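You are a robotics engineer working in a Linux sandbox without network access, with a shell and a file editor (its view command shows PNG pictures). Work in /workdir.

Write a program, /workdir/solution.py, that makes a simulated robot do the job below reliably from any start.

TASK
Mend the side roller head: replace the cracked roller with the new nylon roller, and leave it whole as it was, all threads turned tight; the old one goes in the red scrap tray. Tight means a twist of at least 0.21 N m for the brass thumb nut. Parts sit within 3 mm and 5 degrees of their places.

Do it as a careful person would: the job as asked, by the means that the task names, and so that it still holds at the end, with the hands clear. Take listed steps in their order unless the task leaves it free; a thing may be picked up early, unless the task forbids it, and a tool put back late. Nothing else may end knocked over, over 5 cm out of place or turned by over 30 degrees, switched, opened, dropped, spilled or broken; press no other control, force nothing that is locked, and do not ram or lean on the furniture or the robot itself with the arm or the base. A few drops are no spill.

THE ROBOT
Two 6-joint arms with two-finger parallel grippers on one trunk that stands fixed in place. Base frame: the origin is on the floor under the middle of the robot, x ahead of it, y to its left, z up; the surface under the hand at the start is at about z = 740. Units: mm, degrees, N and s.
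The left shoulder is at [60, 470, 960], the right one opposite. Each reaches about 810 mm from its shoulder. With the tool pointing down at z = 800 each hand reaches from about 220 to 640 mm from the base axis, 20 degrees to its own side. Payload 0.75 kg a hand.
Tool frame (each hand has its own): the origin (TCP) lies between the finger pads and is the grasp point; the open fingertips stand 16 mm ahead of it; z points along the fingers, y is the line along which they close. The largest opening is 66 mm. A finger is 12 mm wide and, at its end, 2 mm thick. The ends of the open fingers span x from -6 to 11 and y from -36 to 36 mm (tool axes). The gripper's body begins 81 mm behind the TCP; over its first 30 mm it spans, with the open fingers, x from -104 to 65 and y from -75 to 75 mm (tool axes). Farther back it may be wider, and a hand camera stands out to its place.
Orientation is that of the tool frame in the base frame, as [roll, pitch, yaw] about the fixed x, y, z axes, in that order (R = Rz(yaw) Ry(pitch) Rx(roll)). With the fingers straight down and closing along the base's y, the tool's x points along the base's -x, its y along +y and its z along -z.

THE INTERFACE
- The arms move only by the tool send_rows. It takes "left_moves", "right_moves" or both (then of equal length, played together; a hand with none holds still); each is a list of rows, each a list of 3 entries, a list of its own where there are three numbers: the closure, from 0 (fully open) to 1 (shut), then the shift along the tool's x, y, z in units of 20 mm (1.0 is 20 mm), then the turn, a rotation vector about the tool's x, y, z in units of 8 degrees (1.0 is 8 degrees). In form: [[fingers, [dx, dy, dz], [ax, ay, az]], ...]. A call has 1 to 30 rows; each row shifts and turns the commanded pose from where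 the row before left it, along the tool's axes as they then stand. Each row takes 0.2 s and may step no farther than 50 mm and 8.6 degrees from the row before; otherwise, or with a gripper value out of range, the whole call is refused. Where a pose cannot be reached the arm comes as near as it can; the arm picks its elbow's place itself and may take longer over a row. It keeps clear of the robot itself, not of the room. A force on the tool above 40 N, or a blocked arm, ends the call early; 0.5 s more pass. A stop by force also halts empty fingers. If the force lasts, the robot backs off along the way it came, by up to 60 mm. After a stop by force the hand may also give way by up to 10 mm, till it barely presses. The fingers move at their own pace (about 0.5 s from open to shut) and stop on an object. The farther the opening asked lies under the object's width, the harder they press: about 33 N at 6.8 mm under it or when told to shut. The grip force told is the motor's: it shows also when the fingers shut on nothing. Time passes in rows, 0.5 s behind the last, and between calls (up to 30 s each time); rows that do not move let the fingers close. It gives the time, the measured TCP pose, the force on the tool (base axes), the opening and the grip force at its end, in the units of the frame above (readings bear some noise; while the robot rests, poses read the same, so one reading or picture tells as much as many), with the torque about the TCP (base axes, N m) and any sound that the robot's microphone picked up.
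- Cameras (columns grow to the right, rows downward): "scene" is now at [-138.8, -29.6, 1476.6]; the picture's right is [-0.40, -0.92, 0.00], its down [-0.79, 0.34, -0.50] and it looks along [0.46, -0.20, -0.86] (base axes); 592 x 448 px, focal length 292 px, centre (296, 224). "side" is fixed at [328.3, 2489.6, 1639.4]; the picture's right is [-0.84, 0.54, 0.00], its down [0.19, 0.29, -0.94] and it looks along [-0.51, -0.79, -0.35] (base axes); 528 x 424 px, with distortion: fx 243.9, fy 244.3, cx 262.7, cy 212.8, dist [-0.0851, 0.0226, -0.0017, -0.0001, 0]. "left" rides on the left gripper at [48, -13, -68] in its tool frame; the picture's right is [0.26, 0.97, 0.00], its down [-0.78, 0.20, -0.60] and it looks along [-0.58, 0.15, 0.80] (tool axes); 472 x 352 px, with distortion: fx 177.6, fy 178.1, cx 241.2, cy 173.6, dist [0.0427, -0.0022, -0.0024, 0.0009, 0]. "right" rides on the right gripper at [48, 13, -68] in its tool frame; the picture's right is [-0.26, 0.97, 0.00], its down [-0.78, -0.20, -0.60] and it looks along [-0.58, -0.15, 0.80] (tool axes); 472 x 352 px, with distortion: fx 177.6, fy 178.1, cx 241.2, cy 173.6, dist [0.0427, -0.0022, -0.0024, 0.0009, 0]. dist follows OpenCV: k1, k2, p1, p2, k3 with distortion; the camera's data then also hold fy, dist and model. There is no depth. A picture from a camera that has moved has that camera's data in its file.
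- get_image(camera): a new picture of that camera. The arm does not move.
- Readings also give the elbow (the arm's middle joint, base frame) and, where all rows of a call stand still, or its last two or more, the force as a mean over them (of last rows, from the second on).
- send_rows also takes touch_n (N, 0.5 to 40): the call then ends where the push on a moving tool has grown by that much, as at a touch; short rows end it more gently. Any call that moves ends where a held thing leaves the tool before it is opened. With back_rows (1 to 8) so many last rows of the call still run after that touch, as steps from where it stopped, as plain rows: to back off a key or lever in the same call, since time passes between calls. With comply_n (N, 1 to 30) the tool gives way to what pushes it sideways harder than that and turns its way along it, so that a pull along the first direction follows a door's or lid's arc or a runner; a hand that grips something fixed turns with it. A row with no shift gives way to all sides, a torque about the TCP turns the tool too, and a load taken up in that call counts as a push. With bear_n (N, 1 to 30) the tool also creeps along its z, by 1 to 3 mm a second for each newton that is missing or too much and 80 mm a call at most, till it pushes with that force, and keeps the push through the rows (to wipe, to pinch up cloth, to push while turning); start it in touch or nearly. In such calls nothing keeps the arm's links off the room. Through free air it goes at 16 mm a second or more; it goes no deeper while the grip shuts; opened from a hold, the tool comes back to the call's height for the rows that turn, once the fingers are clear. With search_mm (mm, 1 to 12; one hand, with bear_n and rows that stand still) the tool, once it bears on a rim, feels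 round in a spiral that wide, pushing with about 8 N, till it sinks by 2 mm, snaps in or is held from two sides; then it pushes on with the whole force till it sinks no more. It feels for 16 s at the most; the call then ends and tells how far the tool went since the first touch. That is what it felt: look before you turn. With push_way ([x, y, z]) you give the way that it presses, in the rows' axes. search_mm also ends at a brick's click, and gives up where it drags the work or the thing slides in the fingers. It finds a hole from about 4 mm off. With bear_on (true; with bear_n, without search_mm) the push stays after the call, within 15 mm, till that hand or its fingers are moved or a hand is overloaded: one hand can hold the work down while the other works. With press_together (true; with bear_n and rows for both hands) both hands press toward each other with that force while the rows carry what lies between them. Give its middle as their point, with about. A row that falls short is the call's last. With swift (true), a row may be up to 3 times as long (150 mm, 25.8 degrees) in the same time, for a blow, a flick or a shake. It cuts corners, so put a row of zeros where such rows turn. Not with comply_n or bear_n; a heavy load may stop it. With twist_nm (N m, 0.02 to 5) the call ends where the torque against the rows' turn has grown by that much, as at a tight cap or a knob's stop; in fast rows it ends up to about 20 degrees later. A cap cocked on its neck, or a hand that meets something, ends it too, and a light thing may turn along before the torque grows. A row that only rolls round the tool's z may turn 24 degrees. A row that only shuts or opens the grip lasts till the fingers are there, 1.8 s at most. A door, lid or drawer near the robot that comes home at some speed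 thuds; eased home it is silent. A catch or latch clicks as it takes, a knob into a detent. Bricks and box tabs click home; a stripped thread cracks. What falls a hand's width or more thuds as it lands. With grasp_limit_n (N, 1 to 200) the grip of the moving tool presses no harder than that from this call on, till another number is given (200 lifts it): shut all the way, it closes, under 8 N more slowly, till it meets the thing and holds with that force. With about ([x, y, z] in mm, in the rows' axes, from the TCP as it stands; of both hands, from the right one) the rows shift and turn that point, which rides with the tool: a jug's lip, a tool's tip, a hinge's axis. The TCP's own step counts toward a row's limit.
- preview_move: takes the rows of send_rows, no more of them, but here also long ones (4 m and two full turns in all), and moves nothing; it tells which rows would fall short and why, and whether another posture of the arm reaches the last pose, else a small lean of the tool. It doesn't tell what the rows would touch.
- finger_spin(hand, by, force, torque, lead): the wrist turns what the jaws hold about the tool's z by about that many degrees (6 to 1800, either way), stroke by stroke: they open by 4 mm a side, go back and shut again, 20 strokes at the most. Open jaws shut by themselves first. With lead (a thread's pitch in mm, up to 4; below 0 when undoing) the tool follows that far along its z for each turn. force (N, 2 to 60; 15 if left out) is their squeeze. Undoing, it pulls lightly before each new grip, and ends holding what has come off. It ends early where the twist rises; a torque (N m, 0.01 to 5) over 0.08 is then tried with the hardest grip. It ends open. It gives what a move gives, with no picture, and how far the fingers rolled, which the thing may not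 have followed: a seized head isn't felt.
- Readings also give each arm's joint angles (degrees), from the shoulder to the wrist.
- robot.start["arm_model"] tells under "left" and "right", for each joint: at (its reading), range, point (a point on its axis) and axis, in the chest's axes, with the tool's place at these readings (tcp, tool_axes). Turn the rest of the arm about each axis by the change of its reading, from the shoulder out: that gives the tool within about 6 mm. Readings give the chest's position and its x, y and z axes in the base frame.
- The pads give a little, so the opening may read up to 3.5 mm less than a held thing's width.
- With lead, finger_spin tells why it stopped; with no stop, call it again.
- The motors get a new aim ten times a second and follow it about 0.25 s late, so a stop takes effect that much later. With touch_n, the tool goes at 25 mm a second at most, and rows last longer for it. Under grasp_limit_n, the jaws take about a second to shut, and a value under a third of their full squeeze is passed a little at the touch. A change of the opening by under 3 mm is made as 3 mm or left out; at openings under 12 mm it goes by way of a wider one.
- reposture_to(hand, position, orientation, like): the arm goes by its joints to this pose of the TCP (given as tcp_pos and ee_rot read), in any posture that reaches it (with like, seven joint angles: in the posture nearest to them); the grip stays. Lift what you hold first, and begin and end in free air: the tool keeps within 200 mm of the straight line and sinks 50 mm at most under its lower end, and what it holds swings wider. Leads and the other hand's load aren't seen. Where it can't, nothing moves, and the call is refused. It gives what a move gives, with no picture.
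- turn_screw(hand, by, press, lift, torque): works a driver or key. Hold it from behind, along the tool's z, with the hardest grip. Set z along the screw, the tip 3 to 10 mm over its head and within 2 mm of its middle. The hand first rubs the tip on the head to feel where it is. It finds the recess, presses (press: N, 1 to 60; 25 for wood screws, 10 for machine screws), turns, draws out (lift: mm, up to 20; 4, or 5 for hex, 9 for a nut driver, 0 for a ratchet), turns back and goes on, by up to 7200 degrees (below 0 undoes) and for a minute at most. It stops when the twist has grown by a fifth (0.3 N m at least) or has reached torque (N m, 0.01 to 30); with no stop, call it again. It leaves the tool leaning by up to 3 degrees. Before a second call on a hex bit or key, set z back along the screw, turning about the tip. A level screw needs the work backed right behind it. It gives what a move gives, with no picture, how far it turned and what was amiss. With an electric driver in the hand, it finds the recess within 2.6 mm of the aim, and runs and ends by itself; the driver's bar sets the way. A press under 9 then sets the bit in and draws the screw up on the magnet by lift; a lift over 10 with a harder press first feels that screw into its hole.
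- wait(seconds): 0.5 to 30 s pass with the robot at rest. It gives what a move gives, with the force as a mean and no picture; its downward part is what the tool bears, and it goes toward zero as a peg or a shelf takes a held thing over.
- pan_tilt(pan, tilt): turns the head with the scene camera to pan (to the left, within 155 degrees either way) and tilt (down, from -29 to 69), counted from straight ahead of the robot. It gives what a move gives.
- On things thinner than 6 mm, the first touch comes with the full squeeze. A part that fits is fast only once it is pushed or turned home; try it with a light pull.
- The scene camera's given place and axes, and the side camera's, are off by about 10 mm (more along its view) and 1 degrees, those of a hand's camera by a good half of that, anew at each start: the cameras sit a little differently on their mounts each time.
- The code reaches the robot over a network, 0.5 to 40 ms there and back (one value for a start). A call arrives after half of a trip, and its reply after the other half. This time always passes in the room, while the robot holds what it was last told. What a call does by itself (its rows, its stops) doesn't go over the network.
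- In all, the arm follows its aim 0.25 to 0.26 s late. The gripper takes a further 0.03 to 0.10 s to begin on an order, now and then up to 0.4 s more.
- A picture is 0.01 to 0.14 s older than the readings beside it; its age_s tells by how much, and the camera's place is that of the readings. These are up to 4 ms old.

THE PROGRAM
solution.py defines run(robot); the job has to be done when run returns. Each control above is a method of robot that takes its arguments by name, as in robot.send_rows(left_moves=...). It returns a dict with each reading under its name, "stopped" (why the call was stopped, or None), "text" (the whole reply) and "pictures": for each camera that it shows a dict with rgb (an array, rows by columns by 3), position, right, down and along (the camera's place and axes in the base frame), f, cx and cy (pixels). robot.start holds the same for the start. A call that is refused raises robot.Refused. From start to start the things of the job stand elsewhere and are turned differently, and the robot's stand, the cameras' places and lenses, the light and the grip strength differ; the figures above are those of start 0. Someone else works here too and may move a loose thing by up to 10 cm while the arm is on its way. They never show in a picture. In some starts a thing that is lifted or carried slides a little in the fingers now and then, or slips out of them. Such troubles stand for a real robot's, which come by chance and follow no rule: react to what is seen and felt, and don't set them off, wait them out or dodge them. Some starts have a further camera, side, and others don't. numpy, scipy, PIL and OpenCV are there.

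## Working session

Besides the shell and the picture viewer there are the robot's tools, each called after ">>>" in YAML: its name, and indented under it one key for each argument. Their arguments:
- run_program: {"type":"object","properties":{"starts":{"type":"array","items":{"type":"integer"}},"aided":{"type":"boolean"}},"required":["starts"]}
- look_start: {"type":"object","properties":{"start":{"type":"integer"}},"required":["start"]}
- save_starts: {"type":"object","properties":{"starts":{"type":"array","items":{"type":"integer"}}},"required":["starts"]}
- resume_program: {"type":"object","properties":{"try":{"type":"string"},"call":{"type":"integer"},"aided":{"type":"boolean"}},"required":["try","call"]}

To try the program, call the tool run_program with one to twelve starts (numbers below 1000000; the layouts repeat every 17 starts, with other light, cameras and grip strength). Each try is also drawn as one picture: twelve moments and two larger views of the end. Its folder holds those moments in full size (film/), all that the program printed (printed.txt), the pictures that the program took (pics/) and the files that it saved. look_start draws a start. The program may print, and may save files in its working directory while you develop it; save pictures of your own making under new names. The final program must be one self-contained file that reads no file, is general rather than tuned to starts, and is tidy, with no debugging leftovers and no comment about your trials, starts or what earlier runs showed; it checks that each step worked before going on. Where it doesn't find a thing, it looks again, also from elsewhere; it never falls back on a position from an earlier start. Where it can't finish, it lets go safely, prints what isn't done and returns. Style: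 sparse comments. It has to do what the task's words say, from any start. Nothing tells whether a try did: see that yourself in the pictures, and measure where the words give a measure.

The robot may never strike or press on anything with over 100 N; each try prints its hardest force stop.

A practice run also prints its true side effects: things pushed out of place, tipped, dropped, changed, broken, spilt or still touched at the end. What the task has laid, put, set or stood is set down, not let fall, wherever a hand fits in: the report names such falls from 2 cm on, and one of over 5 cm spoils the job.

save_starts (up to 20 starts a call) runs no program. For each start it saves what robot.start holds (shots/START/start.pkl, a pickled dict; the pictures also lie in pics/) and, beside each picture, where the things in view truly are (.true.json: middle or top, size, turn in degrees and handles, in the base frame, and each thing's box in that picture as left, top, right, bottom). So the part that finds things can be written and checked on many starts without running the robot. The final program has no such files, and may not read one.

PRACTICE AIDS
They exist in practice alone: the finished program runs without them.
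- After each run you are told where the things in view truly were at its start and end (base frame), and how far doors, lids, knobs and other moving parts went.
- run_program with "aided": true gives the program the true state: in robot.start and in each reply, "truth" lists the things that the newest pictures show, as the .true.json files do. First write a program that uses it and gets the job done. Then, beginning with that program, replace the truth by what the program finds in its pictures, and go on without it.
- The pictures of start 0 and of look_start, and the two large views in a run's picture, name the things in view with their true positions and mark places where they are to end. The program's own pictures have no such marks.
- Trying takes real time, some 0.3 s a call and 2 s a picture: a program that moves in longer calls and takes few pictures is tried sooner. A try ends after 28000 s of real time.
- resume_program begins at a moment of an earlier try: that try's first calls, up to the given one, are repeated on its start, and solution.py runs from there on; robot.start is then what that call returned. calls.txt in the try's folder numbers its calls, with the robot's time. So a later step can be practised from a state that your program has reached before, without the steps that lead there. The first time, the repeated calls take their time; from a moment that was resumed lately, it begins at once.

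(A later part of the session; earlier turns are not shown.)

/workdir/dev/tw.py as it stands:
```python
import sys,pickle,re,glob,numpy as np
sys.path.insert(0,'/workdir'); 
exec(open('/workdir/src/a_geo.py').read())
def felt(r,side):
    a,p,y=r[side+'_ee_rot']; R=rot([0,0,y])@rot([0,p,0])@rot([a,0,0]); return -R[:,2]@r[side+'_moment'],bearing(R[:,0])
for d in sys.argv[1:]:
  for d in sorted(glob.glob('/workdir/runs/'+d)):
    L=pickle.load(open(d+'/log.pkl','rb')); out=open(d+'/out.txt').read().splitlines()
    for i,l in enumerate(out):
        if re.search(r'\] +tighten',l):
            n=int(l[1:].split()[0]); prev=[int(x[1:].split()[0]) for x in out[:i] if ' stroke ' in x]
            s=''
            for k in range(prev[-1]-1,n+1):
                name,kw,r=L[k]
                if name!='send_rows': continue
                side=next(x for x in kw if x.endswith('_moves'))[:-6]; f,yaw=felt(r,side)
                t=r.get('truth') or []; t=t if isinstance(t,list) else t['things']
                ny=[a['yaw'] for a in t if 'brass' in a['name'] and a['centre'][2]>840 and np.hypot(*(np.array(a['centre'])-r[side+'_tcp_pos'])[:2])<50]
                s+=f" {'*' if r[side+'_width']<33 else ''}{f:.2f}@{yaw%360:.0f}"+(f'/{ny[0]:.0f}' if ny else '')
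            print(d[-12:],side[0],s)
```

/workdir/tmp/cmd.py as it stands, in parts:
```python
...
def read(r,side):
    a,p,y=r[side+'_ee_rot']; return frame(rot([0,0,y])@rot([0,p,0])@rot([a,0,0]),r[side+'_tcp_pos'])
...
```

```bash
cd /workdir; cat src/*.py > solution.py; grep -h "PROBE\|Error\|stroke\|tighten\|FAILED" runs/10[123]*/out.txt | cut -c1-200; python dev/tw.py '10[123]*'
```

```text
[0 t=817 r=0] ===== retighten the right thumb nut
[15 t=836 r=9]   stroke -30 -22 -> False tcp[ -1.  -86.2 130.8] w28.1 F[-2.5, -3.2, 1.1] tw0.32
[17 t=838 r=11]  tighten -> 0.41 tcp[ -1.3 -85.5 130.8] w42.1 F[-1.4, -1.5, 0.0] tw0.03
[18 t=839 r=12] ===== retighten the left thumb nut
[32 t=858 r=20]   stroke -30 -22 -> False tcp[ -1.1  86.6 130.6] w28.4 F[-4.0, 3.3, 0.1] tw0.20
[36 t=862 r=24]  tighten -> 0.42 tcp[ -1.9  85.  130.7] w42.5 F[-3.9, 3.9, -0.8] tw0.01
[60 t=891 r=42] PROBE right thumb nut right rolls=True open/167 shut -0.04/167 0.16/167 0.22/166 0.26/166 0.35/166 0.41/165 0.51/163
[86 t=921 r=61] PROBE left thumb nut left rolls=True open/167 shut 0.01/167 0.19/167 0.10/167 0.22/167 0.29/166 0.39/166 0.39/166 0.44/166
[0 t=952 r=656] ===== retighten the right thumb nut
[16 t=971 r=667]   stroke -30 -22 -> False tcp[ -0.7 -85.9 129.1] w28.8 F[-2.3, -2.0, 0.1] tw0.31
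[23 t=978 r=675]  tighten -> 0.38 tcp[ -0.3 -85.3 129.8] w42.2 F[1.2, 1.0, 0.8] tw-0.02
[24 t=979 r=675] ===== retighten the left thumb nut
[38 t=998 r=686]   stroke -30 -22 -> False tcp[ -2.9  85.7 129.8] w28.3 F[4.3, -4.0, 3.4] tw0.11
[43 t=1003 r=691]  tighten -> 0.47 tcp[ -2.7  87.7 129.7] w42.5 F[-1.3, 0.5, -2.1] tw-0.03
[61 t=1026 r=705] PROBE right thumb nut right rolls=True open/-157 shut 0.03/-157 0.43/-157
[83 t=1053 r=726] PROBE left thumb nut left rolls=False open/20 shut 0.03/20 0.17/20 0.07/20 0.19/20 0.35/19 0.44/19
[0 t=901 r=560] ===== retighten the right thumb nut
[13 t=914 r=566]   stroke -30 -22 -> False tcp[ -0.6 -85.1 131. ] w28.2 F[0.2, -0.2, 1.1] tw0.30
[16 t=917 r=569]  tighten -> 0.46 tcp[ -1.2 -84.9 130.9] w42.2 F[-2.1, -1.5, 0.0] tw0.03
[17 t=918 r=570] ===== retighten the left thumb nut
[30 t=932 r=576]   stroke -30 -22 -> False tcp[ -1.1  82.6 130.1] w28.3 F[6.0, 3.4, 3.5] tw0.38
[34 t=936 r=579]  tighten -> 0.43 tcp[ -3.5  83.1 127.5] w42.4 F[-0.4, -0.3, -2.6] tw-0.03
[57 t=960 r=593] PROBE right thumb nut right rolls=True open/125 shut -0.10/125 0.12/125 0.17/125 0.21/125 0.27/125 0.37/125 0.42/125 0.49/123
[79 t=982 r=606] PROBE left thumb nut right rolls=False open/145 shut 0.02/145 0.14/145 0.20/145 0.34/145 0.55/144
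101_start193 r  0.01@249/174 *0.32@244/169 *0.41@240/167 0.03@216/167
101_start193 l  0.02@160/168 *0.20@154/167 *0.34@150/167 *0.42@147/167 -0.04@127/167 0.01@127/167
102_start186 r  0.01@246/-148 *0.31@241/-154 *0.35@237/-156 *0.36@232/-156 *0.22@228/-157 *0.14@223/-157 *0.26@220/-157 *0.38@217/-157 -0.02@214/-157
102_start186 l  0.04@164/20 *0.11@158/20 *0.30@155/20 *0.47@152/20 -0.05@131/20 -0.00@131/20 -0.03@131/20
103_start189 r  0.00@242/131 *0.30@236/129 *0.34@232/127 *0.46@229/125 0.03@209/125
103_start189 r  0.01@256/146 *0.38@250/146 *0.43@247/145 0.01@223/145 0.01@223/145 -0.03@223/145
```

```bash
cd /workdir && cp -r src tmp/src_104 && cat src/*.py > /tmp/clean.py && cmp /tmp/clean.py solution.py && cp solution.py tmp/solution_104.py && python -c "import ast;ast.parse(open('solution.py').read());print('ok')" && awk 'length>120' solution.py | wc -l && wc solution.py
```

```text
ok
0
 1812 11253 87346 solution.py
```

```bash
cd /workdir && cat src/d_job.py
```

```text
# ---------------------------------------------------------------- parts

PITCH = 1.25
THREAD_TOP = 112.
TIGHT, FIRM = .29, .38
OVER_HEAD, OVER_BENCH = 134., 50.
LEANS, ROLLS = range(-39, 46, 6), range(-12, 13, 6)
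HEAD = Box((-28, -113, 0), (28, 113, 121))
FOOT = Box((-42, -150, 0), (42, 150, 16))
LEAFLET = Box((0, -400, 0), (200, 400, 300))
BACK = 115.
PLATFORM = Box((-300, -700, 50), (190, 700, 92))
TRAY_WALLS = ([Box((x, -70, 0), (x + 3, 70, 30)) for x in (-60, 57)]
              + [Box((-60, y, 0), (60, y + 3, 30)) for y in (-70, 67)])
AIMS = [(-170, -350), (-170, -150), (-160, 50), (-160, 230), (-100, 400), (20, -420), (40, -200), (50, 0), (50, 200)]


def brass(r, g, b):
    return (r > 1.9 * b) & (g > 1.45 * b) & (g > .58 * r) & (r > 1.1 * g)


def red(r, g, b):
    return (r > 1.9 * g) & (r > 1.9 * b) & (g < 1.4 * b)


def golden(r, g, b):
    return (g > 1.4 * b) & (r < 1.8 * g)


def yellowed(r, g, b):
    return (g > 1.15 * b) & (r < 1.6 * g)


def grey(r, g, b):
    return (r < 1.3 * b) & (b < 1.3 * r)


def dark(r, g, b):
    return (r < 1.3 * b) & (b < 1.65 * r) & (g < 1.15)


def white(r, g, b):
    return grey(r, g, b) & (g > 1.08)


def gripper(width):
    """Points on the hull of the fingers, between them, on the gripper's body and the camera, in the tool frame."""
    fingers = [(x, side * min(width / 2 + 2 + .43 * back, 75), 16 - back) for back in range(0, 100, 12)
               for side in (-1, 1) for x in (-2 - .37 * back, 3, 8 + .2 * back)]
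    gape = [(3, y, 16) for y in np.linspace(-width / 2, width / 2, 9)]
    body = np.mgrid[-104:66:13, -75:76:15, -111:-80:30].reshape(3, -1).T
    camera = np.mgrid[35:66:15, -36:37:12, -55:-54].reshape(3, -1).T
    return np.vstack([fingers, gape, body, camera])


class Part:
    """A part with its seat, the top of its post and its present pose.

    Standing, it is gripped with the fingertips `tips` above its foot, where it is `width` wide. Fallen over, it
    is gripped at the height `belt` and tilts by one of `sides`. `looks` tests its colour against the bench's."""

    def __init__(self, name, shape, seat, rim, looks, tips, width, belt, sides):
        self.name, self.shape, self.seat, self.rim, self.looks = name, shape, seat, rim, looks
        self.tips, self.width, self.belt, self.sides = tips, width, belt, sides
        self.pose, self.on_head, self.misses = seat, True, []
        self.opening = min(2 * shape.hi[1] + 20, 66)

    def grasp(self, lean):
        return shift(z=self.tips + 6) @ pointing(lean) @ shift(z=-10)

    def hold_for(self, pose, along, yaw, lean):
        """The tool's pose for shoving the part."""
        x, y, z = middle(self.shape, pose @ shift(along))
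        return shift(x, y, max(z - 3, 11)) @ yawed(yaw) @ pointing(lean) @ shift(z=-10)

    def hull(self):
        return np.vstack([circle(self.shape.hi[0], height)[0][::3] for height in (0, self.shape.hi[2])])

    def worth_a_look(self, poses):
        """The first few poses, but for those where the part has been looked for in vain twice."""
        return [pose for pose in poses if sum(apart(pose, miss) < 20 for miss in self.misses) < 2][:3]

    def ways_to_lie(self):
        on_side = [yawed(yaw) @ lying(self.shape, side) for side in self.sides for yaw in range(0, 360, 30)]
        return [shift(), lying(self.shape, 180)] + on_side

    def ways_to_lean(self):
        """Attitudes against an edge of the head's base."""
        return [yawed(yaw) @ lying(self.shape, angle) for angle in (26, 154) for yaw in range(0, 360, 90)]

    def settled(self, pose):
        """The pose split into an upright frame on the ground and the nearest attitude in which the part rests."""
        angle = min((0, *self.sides, 180), key=lambda angle: abs(angle - tilt(pose)))
        attitude = lying(self.shape, angle)
        centre = middle(self.shape, pose) - middle(self.shape, attitude)
        return shift(*centre) @ yawed(bearing(pose[:, 2 if angle in self.sides else 0])), attitude

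    def floor(self, pose):
        return self.settled(pose)[0][2, 3]

    def props(self, pose):
        """Points of which one has to be held up if the part is to stay above the bench."""
        return self.settled(pose)[0][None, :3, 3]

    def axis(self, pose):
        """The level direction across which the jaws have to close; None if any will do."""
        return bearing(pose[:, 2]) if 30 < tilt(pose) < 150 else None

    def on_edge(self, pose):
        return False

    def least_tilt(self, held):
        """The tilt nearest to upright at which the part can be set down from this grip and will not fall back."""
        angle = np.clip(lean_in(held), LEANS[0], LEANS[-1]) - lean_in(held)
        if abs(angle) < 28:
            return angle
        return np.sign(angle) * (max(abs(angle), *self.sides) if abs(angle) < 108 else 180)


class Bar(Part):
    """A long part that is gripped across its width."""

    def hull(self):
        x, y, z = self.shape.hi
        return np.array([(a, b, c) for a in np.linspace(-x, x, 12) for b in (-y, y) for c in (0, z)])

    def settled(self, pose):
        return shift(*middle(self.shape, pose - shift())) @ yawed(self.axis(pose)), shift()

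    def props(self, pose):
        hull = apply(pose, self.hull())
        return hull[hull[:, 2] > hull[:, 2].mean() - 25]

    def axis(self, pose):
        return bearing(pose[:, 0])

    def on_edge(self, pose):
        return abs(pose[2, 1]) > .25


def thumb_nut(name, y):
    return Part(name, NUT, shift(0, y, 105), POSTS[y], golden, tips=4, width=29, belt=10.5, sides=(35, 90))


def tie_bar():
    seat = shift(z=93) @ yawed(-90)
    return Bar('tie bar', BAR, seat, max(POSTS.values()), grey, tips=4, width=28, belt=10, sides=(180,))


def steel_roller(y):
    return Part('steel roller', STEEL, shift(0, y, 64), POSTS[y], dark, tips=8, width=45.5, belt=22, sides=(77,))


def nylon_roller(y):
    return Part('nylon roller', NYLON, shift(0, y, 24), POSTS[y], white, tips=27, width=42, belt=7, sides=(107,))


class Strokes:
    """Turns a nut stroke by stroke, with the fingertips at a steady height over the tie bar.

    A nearly upright hand just rolls. One that has to lean swings about the post, in short strokes.
    Angles count clockwise from the middle of a stroke."""

    def __init__(self, arm, nut):
        self.arm, self.nut = arm, nut
        pose = arm.facing(nut.seat[:3, 3] + (9 - nut.tips) * UP)
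        lean = arm.lean_for(nut, pose, pose[2, 3] + 5)
        self.rolls = lean <= 6
        self.grasp = pose @ nut.grasp(lean if self.rolls else arm.lean_for(nut, pose @ yawed(45), pose[2, 3] + 5))
        self.axis, self.half = (self.grasp[:3, 2], 160) if self.rolls else (-UP, 45)

    def pose(self, angle):
        return turn_about(apply(self.grasp, [0, 0, 10]), self.axis * angle) @ self.grasp

    def angle(self):
        return gap(self.grasp, self.arm.pose())[3:] @ self.axis

    def swing(self, start, end, pace=24, press=0., arch=0., **options):
        """Set the fingers, then turn the hand between two angles. True if stopped early."""
        if self.rolls:
            n = int(abs(end - start) / pace) + 1
            return self.arm.rows([STILL] + [np.array([0, 0, press, 0, 0, end - start]) / n] * n, **options)
        poses = [shift(z=arch * np.sin(np.pi * t ** .7) - press * t) @ self.pose(start + (end - start) * t)
                 for t in np.linspace(0, 1, int(abs(end - start) / 7.5) + 2)]
        return self.arm.follow(poses[1:], origin=poses[0], first=[STILL], **options)

    def swing_open(self, angle):
        """A leaning hand sags as the arm draws in, so it goes back in an arch."""
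        self.arm.closure, start = 1 - 42 / 66, self.angle()
        if self.swing(start, angle, arch=abs(angle - start) / 13, twist_nm=.2):
            raise Failed(f'the fingers have caught on something beside the {self.nut.name}')
        self.centre(angle)

    def centre(self, angle):
        for allowed in (2, 4, 4):
            miss = self.arm.miss(self.pose(angle)) * [1, 1, 1, 0]
            if np.linalg.norm(miss) > allowed:
                self.arm.trim(.6 * miss)

    def stroke(self, start, end, **options):
        """Go back to the start with open fingers and turn the nut to the end. True if stopped early."""
        arm, nut = self.arm, self.nut
        self.swing_open(start)
        arm.closure = 1 - 18 / 66
        if self.swing(start, end, **options):
            arm.grip(42)
            self.centre(self.angle())
            return True
        if not arm.holds(nut):
            raise Failed(f'the fingers find no hold on the {nut.name}')
        height = np.clip(nut.pose[2, 3] + (start - end) / 360 * PITCH, nut.seat[2, 3], THREAD_TOP)
        nut.pose = shift(z=height - nut.seat[2, 3]) @ nut.seat
        return False

    def undo(self, turns):
        """Ends in the middle of a stroke, with the nut gripped."""
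        for _ in range(int(np.ceil((360 * turns - self.half) / (2 * self.half)))):
            self.stroke(self.half, -self.half)
        self.stroke(self.half, 0)

    def run_down(self):
        """Turn the nut until it binds: the first turn with a light push, the last ones slowly."""
        for turned in range(0, 9 * 360, 2 * self.half):
            pace = 24 if self.nut.pose[2, 3] > self.nut.seat[2, 3] + 2.5 else 8
            if self.stroke(-self.half, self.half, pace=pace, press=2 * (turned < 360), twist_nm=.15):
                return

    def tighten(self):
        """Turn on in small steps until the nut is firm, and let go. Gives the twist that it has taken."""
        self.stroke(-30, -22)
        felt = [0]
        while len(felt) < 15 and felt[-1] < FIRM:
            self.arm.rows([np.r_[0, 0, 0, -4 * self.arm.pose()[2, :3]], STILL])
            felt.append(self.arm.twist_felt())
        self.swing_open(0)
        return max(felt)


# ---------------------------------------------------------------- the job

class Job:
    def __init__(self, robot):
        self.robot = robot
        self.arms = self.left, self.right = Arm(robot, 'left'), Arm(robot, 'right')
        self.nuts = [thumb_nut('right thumb nut', min(POSTS)), thumb_nut('left thumb nut', max(POSTS))]
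        self.bar = tie_bar()
        self.steels, self.nylons = [steel_roller(y) for y in POSTS], [nylon_roller(y) for y in POSTS]
        self.parts = self.nylons + self.steels + [self.bar] + self.nuts
        self.tray = self.active = None

    # ---- seeing

    def head_bodies(self, but=None):
        return [(BASE, shift())] + AXLES + [(p.shape, p.pose) for p in self.parts if p.on_head and p is not but]

    def platform(self, arm):
        return PLATFORM, inv(arm.head) @ shift(z=BENCH_Z)

    def loose_parts(self, arm, but=None):
        return [p for p in self.parts if not p.on_head and p not in (but, arm.load)]

    def loose_bodies(self, arm, but=None):
        return [(p.shape, p.pose) for p in self.loose_parts(arm, but)] + [self.platform(arm)]

    def covers(self, arm, T, part=None):
        """What may hide the part, or else the head, in a picture that has the head at pose T."""
        bodies = self.loose_bodies(arm, part) + (self.head_bodies(part) if part else [])
        held = [(arm.load.shape, inv(arm.mount) @ arm.held)] if arm.load else []
        return held + [(shape, T @ pose) for shape, pose in bodies]

    def share_hidden(self, arm, tool, part, pose):
        T = inv(tool @ arm.mount)
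        return covered(apply(T @ pose, part.hull()), self.covers(arm, T, part)).mean()

    def observe(self, arm):
        """Take a picture; measure the held part and correct the arm's model from what shows of the head."""
        view = arm.look()
        if arm.load:
            self.measure_load(arm, view)
        T, A = arm.expect(view)
        for slide, cov in ((0, arm.cov), (14, arm.cov + PLAY)):
            fit = Fit(view, T, A @ cov @ A.T, self.head_bodies(), self.covers(arm, T), slide)
            view.anchored = bool(fit.quality > .6 and fit.count > (120 if slide else 60) and fit.surprise < 7)
            if view.anchored:
                arm.cov = cov
                arm.learn(fit.x, fit.cov, A)
                break
        view.T = inv(arm.camera(view))
        return view

    def look_for(self, arm, part):
        """Take a picture, follow other parts that have been nudged, and blank out the edges of all else."""
        view = self.observe(arm)
        for other in self.loose_parts(arm, part) * view.anchored:
            evidence, pose = self.fit_part(arm, view, other, other.pose, 18)
            if evidence > 200 and apart(pose, other.pose) > 5:
                other.pose = pose
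        view.hide_edges(outline(view, view.T, self.head_bodies(part) + self.loose_bodies(arm, part))[1])
        return view

    def measure_load(self, arm, view):
        """Look for the held part where it was, then where it may have slid or tipped to."""
        yaw = .5 if arm.load.shape is BAR else .01
        slid = [twist([0, 0, z, roll, 0, 0]) @ arm.held for z in (0, 10) for roll in (0, -25, 25)]
        for guesses, slide, cov in (([arm.held], 0, spread(1.5, 1, 1.5, 2, 4, yaw)),
                                    (slid, 24, spread(5, 2, 5, 6, 10, yaw))):
            fit = max((Fit(view, inv(arm.mount) @ guess, cov, [(arm.load.shape, shift())], slide=slide)
                       for guess in guesses), key=lambda fit: fit.quality)
            if fit.quality > .55:
                arm.held = arm.mount @ fit.T
                return

    def calibrate(self, arm):
        """Measure where the hand camera really sits."""
        for x, y, enough in ((380, 250, .8), (330, 330, .7), (420, 200, .6)):
            self.travel(arm, arm.vantage([x, y * np.sign(arm.shoulder()[1]), 0], 260, 10))
            views = []
            for width in (18, 66):
                arm.grip(width)
                views.append(arm.look())
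            arm.mount, quality = find_mount(views, arm.given)
            if quality > enough:
                return
        raise Failed(f'the {arm.side} camera does not make out its fingers')

    def find_head(self, arm, aims):
        """Look for two brass nuts at the right distance with the head's outline under them."""
        for aim in aims:
            self.travel(arm, arm.vantage([*aim, 60], 280, 28))
            view = arm.look()
            T, eye = inv(arm.camera(view)), arm.camera(view)[:3, 3]
            nuts = [view.on_plane(T, blob.mean(0), 118) for blob in view.blobs(brass, 25)[:8]]
            for p, q in combinations(nuts, 2):
                row = (q - p) * np.sign(q[1] - p[1])
                if not 130 < np.linalg.norm(row) < 220:
                    continue
                centre = eye + ((p + q) / 2 - eye) * 170 / np.linalg.norm(row)
                fit = Fit(view, T @ shift(*centre) @ yawed(bearing(row) - 90), spread(5, 5, 8, 3, 3, 3),
                          [(shape, shift(z=-118) @ pose) for shape, pose in self.head_bodies()],
                          reaches=(8, 6, 4, 3, 2, 2))
                if fit.quality > .55:
< truncated lines 344-716 >
...    self.observe(arm)
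                return
        self.let_go(arm, part.seat, True)
        raise Failed(f'the {part.name} does not come off its post')

    def take_off(self, arm, part):
        band = shift(z=part.tips + 10)
        pose = self.turned(arm, part, part.pose @ band) @ inv(band)
        lean = arm.lean_for(part, pose, part.rim + 20)
        for _ in range(3):
            self.reach_for(arm, part, pose @ part.grasp(lean))
            if self.clasp(arm, part):
                return self.draw_off(arm, part)
        raise Failed(f'the fingers find no hold on the {part.name}')

    def close_in(self, arm, part, plan, back):
        """Bring the open fingers around a loose part, from so far back. The plan gives the grasp for its pose.

        False if the part is not where it was seen, or if something is in the way."""
        before = part.pose
        self.travel(arm, shift(*back) @ plan(before))
        arm.grip(part.opening)
        if self.share_hidden(arm, arm.pose(), part, before) > .6:
            self.observe(arm)
        elif not self.spot(arm, part, before, self.fit_part):
            part.misses.append(before)
            self.spot(arm, part, before, self.fit_any_way)
            return False
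        if apart(before, part.pose) > 12:
            return False
        grasp = plan(part.pose)
        arm.go(shift(*back / 2) @ grasp, step=8, lead=1)
        arm.go(grasp, step=5, lead=1, touch_n=12)
        return arm.miss(grasp)[2] > -5

    def pick_up(self, arm, part, grip):
        """True if the loose part comes up in the fingers."""
        if not (self.close_in(arm, part, lambda pose: self.grasp_for(arm, part, pose, grip), 40 * UP)
                and self.clasp(arm, part)):
            return False
        pose = arm.pose() @ arm.held
        for _ in range(3):
            arm.go(shift(z=30) @ (upright(pose) if part.shape is BAR else pose) @ inv(arm.held), step=10)
            if (arm.pose() @ arm.held)[2, 3] > pose[2, 3] + 10:
                self.observe(arm)
                return True
        self.let_go(arm, pose)
        return False

    def shove(self, part):
        """Slide a part along the bench to where there is most room. A bar that stands on edge is pushed over."""
        arm, hold = self.any_hold(part)
        back = -55 * part.hold_for(part.pose, *hold)[:3, 2]

        def room_after(way):
            hull, floor = apply(part.pose, part.hull()), part.floor(part.pose)
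            return sum(min(self.ease(arm, part, part.pose, shift(*way * far) @ arm.pose()),
                           self.room(arm, hull + way * far, part, floor)) for far in (15, 30, 45, 60))

        def slide(ways, far):
            before = arm.pose()
            arm.go(shift(*far * max(ways, key=room_after)) @ before, step=6, lead=1, touch_n=15)
            part.pose = shift(*(arm.pose() - before)[:2, 3]) @ part.pose

        if self.close_in(arm, part, lambda pose: part.hold_for(pose, *hold), back):
            width = arm.grip(0)
            slide(circle(1, 0)[0], 60)
            arm.grip(part.opening)
            if part.shape is BAR and width < 20:
                self.rise(arm, 21 - (arm.pose() @ arm.tip())[2, 3])
                slide([arm.pose()[:3, 1], -arm.pose()[:3, 1]], 45)
        arm.go(shift(*back) @ arm.pose(), step=10)

    def lower(self, arm, pose, within=2.):
        """Lower the held part toward the pose until it bears on something; give its height over the pose."""
        height = (arm.pose() @ arm.held)[2, 3] - pose[2, 3]
        for _ in range(6):
            touched = arm.go(shift(z=-8) @ pose @ inv(arm.held), step=4, lead=0, touch_n=4)
            before, height = height, (arm.pose() @ arm.held)[2, 3] - pose[2, 3]
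            if touched and height < within or before - height < 1:
                break
        return height

    def set_down(self, arm, place, ground=None, slack=9):
        """Stand the held part at the place. False if the ground there has another colour or lies higher."""
        self.travel(arm, shift(z=45) @ place @ inv(arm.held))
        view = self.observe(arm)
        if ground and ground(*self.colours_around(arm, view, place).T).mean() < .85:
            return False
        arm.go(shift(z=6 + slack) @ place @ inv(arm.held), step=10)
        if self.lower(arm, place, 4) > slack:
            self.rise(arm, 30)
            return False
        self.let_go(arm, arm.pose() @ arm.held)
        self.rise(arm, 45)
        return True

    def put_aside(self, arm, users=()):
        """A part that touches down early at one place after another hangs lower in the fingers than thought."""
        part = arm.load
        for place in self.free_places(arm, part, users):
            if all(apart(place, other) >= 50 for other in arm.tried):
                arm.tried.append(place)
                if self.set_down(arm, place, slack=1 + 8 * len(arm.tried)):
                    return
        raise Failed(f'there is no room on the bench for the {part.name}')

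    def slip_on(self, arm, part, rest):
        """Put the held part over its post and lower it to the height where it rests.

        From right above, the bar hides most of the head, so with the bar the hand first looks from one side."""
        seat, enough = self.turned(arm, part, part.seat), max(2, (part.rim - rest) / 10)
        rim, bottom = shift(z=part.rim - seat[2, 3]) @ seat, shift(z=rest - seat[2, 3]) @ seat
        for aside in np.array([-58, -68, 30, -45]) * (part.shape is BAR):
            self.travel(arm, arm.within_reach(shift(x=aside, z=45) @ rim @ inv(arm.held)))
            seen = self.observe(arm).anchored
            arm.go(arm.above(rim @ inv(arm.held), 26), step=10)
            if not (self.observe(arm).anchored or seen):
                continue
            arm.glide(rim @ inv(arm.held), 4)
            height = self.lower(arm, bottom)
            for _ in range(3):
                if height < enough:
                    break
                arm.rows([STILL] * 5, bear_n=5, search_mm=3, push_way=(-arm.pose()[2, :3]).tolist())
                before, height = height, self.lower(arm, bottom)
                if before - height < 2 or apart(arm.pose() @ arm.held, seat) > 8:
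                    break
            if height < enough and apart(arm.pose() @ arm.held, seat) < 8:
                return
            self.draw_off(arm, part)
        raise Failed(f'the {part.name} does not go onto its post')

    def reach_for_nut(self, arm, nut):
        """The hand stops a little high, as it settles once the wrist turns."""
        strokes = Strokes(arm, nut)
        self.reach_for(arm, nut, shift(z=4) @ strokes.grasp)
        return strokes

    def unscrew(self, arm, nut):
        """Ends with the nut gripped and lifted to the tip of its post."""
        strokes = self.reach_for_nut(arm, nut)
        for turns in (max(THREAD_TOP - nut.pose[2, 3], 0) / PITCH + .7, 1, 1, 2, 2):
            strokes.undo(turns)
            before = arm.pose()
            arm.go(shift(z=13) @ before, step=5, touch_n=10)
            if arm.pose()[2, 3] > before[2, 3] + 2:
                return arm.take_on(nut, inv(before) @ nut.pose)
        raise Failed(f'the {nut.name} does not come off')

    def screw_down(self, arm, nut, seated=False):
        """True if the nut has taken the twist."""
        strokes = self.reach_for_nut(arm, nut)
        if not seated:
            strokes.run_down()
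        felt = strokes.tighten()
        self.rise(arm, 45)
        return felt > TIGHT

    # ---- the steps

    def make_handy(self, arm, part, least=0):
        """Find a loose part, and move it or tip it until it stands where this hand can take it. Gives that grip."""
        for _ in range(8):
            self.locate(arm, part)
            grip = self.plain_grip(arm, part, part.pose, least)
            if grip:
                return grip
            neighbour = self.crowding(arm, part)
            helper, grip = self.any_grip(part, arm) or (None, None)
            if neighbour:
                self.lay_ready(neighbour)
            elif helper is None:
                self.shove(part)
            elif self.pick_up(helper, part, grip):
                self.put_aside(helper, [arm])
        raise Failed(f'the {part.name} does not come to stand within reach')

    def take(self, arm, part, least=0):
        if part.on_head:
            return self.unscrew(arm, part) if part.shape is NUT else self.take_off(arm, part)
        if not any(self.pick_up(arm, part, self.make_handy(arm, part, least)) for _ in range(5)):
            raise Failed(f'the fingers find no hold on the {part.name}')

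    def lay_ready(self, part):
        """Get the part off the head and onto a free place where the hand that is to fit it can take it."""
        arm = self.nearer(part, part.seat)
        if not part.on_head:
            self.make_handy(arm, part)
            if self.room(arm, apply(part.pose, part.hull()), part) > 20 and not self.in_tray(part):
                return
        self.take(arm, part)
        self.put_aside(arm, [arm])

    def in_tray(self, part):
        return (abs(middle(part.shape, inv(self.tray) @ part.pose)) < (50, 60, 40)).all()

    def scrap(self, part):
        arm = self.nearer(part, part.seat)
        if not part.on_head:
            self.locate(arm, part)
            if self.in_tray(part):
                return
        self.find_tray(arm)
        self.take(arm, part)
        if not self.set_down(arm, arm.facing(self.tray[:3, 3] + 4 * UP), red):
            raise Failed('the scrap tray is not free below the hand')
        self.locate(arm, part)
        if not self.in_tray(part):
            raise Failed(f'the {part.name} is not in the scrap tray')

    def fit_on(self, part):
        arm = self.nearer(part, part.seat)
        rest = THREAD_TOP if part.shape is NUT else part.seat[2, 3]
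        if not part.on_head or part.pose[2, 3] > rest + 2.5 or tilt(part.pose) > 5:
            self.take(arm, part, arm.lean_for(part, self.turned(arm, part, part.seat), part.rim + 26))
            self.slip_on(arm, part, rest)
            self.let_go(arm, shift(z=rest - part.seat[2, 3]) @ part.seat, True)
            self.rise(arm, part.rim + 45 - rest - part.tips)
        tight = part.shape is not NUT or self.screw_down(arm, part)
        if not self.check_post(arm, part):
            if part.shape is NUT and part.on_head and tight:
                self.unscrew(arm, part)
            raise Failed(f'the {part.name} does not sit on its seat')
        if not tight:
            raise Failed(f'the {part.name} is not tight')

    def retighten(self, nut):
        """Tightening the second nut slackens the first, so both are gone over once more."""
        if not (nut.on_head and self.screw_down(self.nearer(nut, nut.seat), nut, seated=True)):
            self.fit_on(nut)

    def survey(self):
        self.calibrate(self.left)
        self.calibrate(self.right)
        view = self.find_head(self.right, [(470, -80), (470, -200), (450, 50), (380, -120), (560, -120), (470, -320)])
        post = self.find_cracked(view)
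        self.old, self.new, self.steel = self.nylons[post], nylon_roller(list(POSTS)[post]), self.steels[post]
        self.old.name, self.old.looks = 'cracked roller', yellowed
        self.new.name, self.new.on_head, self.new.pose = 'new nylon roller', False, shift(-100, 200)
        self.find_tray(self.right)
        self.left.head = self.right.head
        self.find_head(self.left, [(0, 0), (0, -70), (-50, 40), (50, -20)])
        self.parts.append(self.new)

    def steps(self):
        right_nut, left_nut = self.nuts
        return [('lay the new roller ready', self.lay_ready, self.new),
                ('take off the left thumb nut', self.lay_ready, left_nut),
                ('take off the right thumb nut', self.lay_ready, right_nut),
                ('take off the tie bar', self.lay_ready, self.bar),
                ('take off the steel roller', self.lay_ready, self.steel),
                ('put the cracked roller in the scrap tray', self.scrap, self.old),
                ('fit the new roller', self.fit_on, self.new),
                ('refit the steel roller', self.fit_on, self.steel),
                ('refit the tie bar', self.fit_on, self.bar),
                ('refit and tighten the right thumb nut', self.fit_on, right_nut),
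                ('refit and tighten the left thumb nut', self.fit_on, left_nut),
                ('retighten the right thumb nut', self.retighten, right_nut),
                ('retighten the left thumb nut', self.retighten, left_nut)]

    # ---- troubles

    def free_hand(self):
        """Set down what the working hand still holds, or note where it lost it, and bring the hand clear.

        Low on a post the fingers may have shut on the post itself, so there they do not pull."""
        arm = self.active
        if arm is None:
            return
        part, arm.load = arm.load, None
        arm.rows([STILL] * 3)
        if part:
            pose = arm.pose() @ arm.held
            if arm.pinches():
                arm.load, arm.pinch = part, arm.width
                if apart(pose, part.seat) > 12 or pose[2, 3] > part.rim:
                    return self.put_aside(arm)
                self.lower(arm, shift(z=part.seat[2, 3] - pose[2, 3]) @ pose)
            arm.load, part.pose = None, shift(z=-pose[2, 3]) @ upright(pose)
        arm.grip(arm.width + 10)
        self.rise(arm, max(OVER_HEAD + 10 - (arm.pose() @ arm.tip())[2, 3], 5))
        arm.grip(66)

    def attempt(self, step, *parts):
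        """Do a step. After a failure, look whether its part is on its post and try again."""
        trouble = None
        for _ in range(8):
            try:
                if trouble:
                    print(f'Trying again because {trouble}.')
                    self.free_hand()
                    for part in parts:
                        part.misses = []
                        if part is not self.new or not self.old.on_head:
                            self.check_post(self.nearer(part, part.seat), part)
                return step(*parts)
            except (Failed, self.robot.Refused) as failure:
                trouble = failure
        raise trouble

    def withdraw(self):
        self.free_hand()
        if self.active:
            self.park(self.active)


def run(robot):
    job, steps = Job(robot), None
    try:
        job.attempt(job.survey)
        steps = job.steps()
        while steps:
            job.attempt(*steps[0][1:])
            steps.pop(0)
        print('The roller is replaced and the head is whole again.')
    except (Failed, robot.Refused) as trouble:
        left = '; '.join(step[0] for step in steps) if steps else 'the whole job'
        print(f'Stopped because {trouble}. Not done: {left}.')
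    try:
        job.attempt(job.withdraw)
    except (Failed, robot.Refused) as trouble:
        print(f'The hands are not clear because {trouble}.')
```

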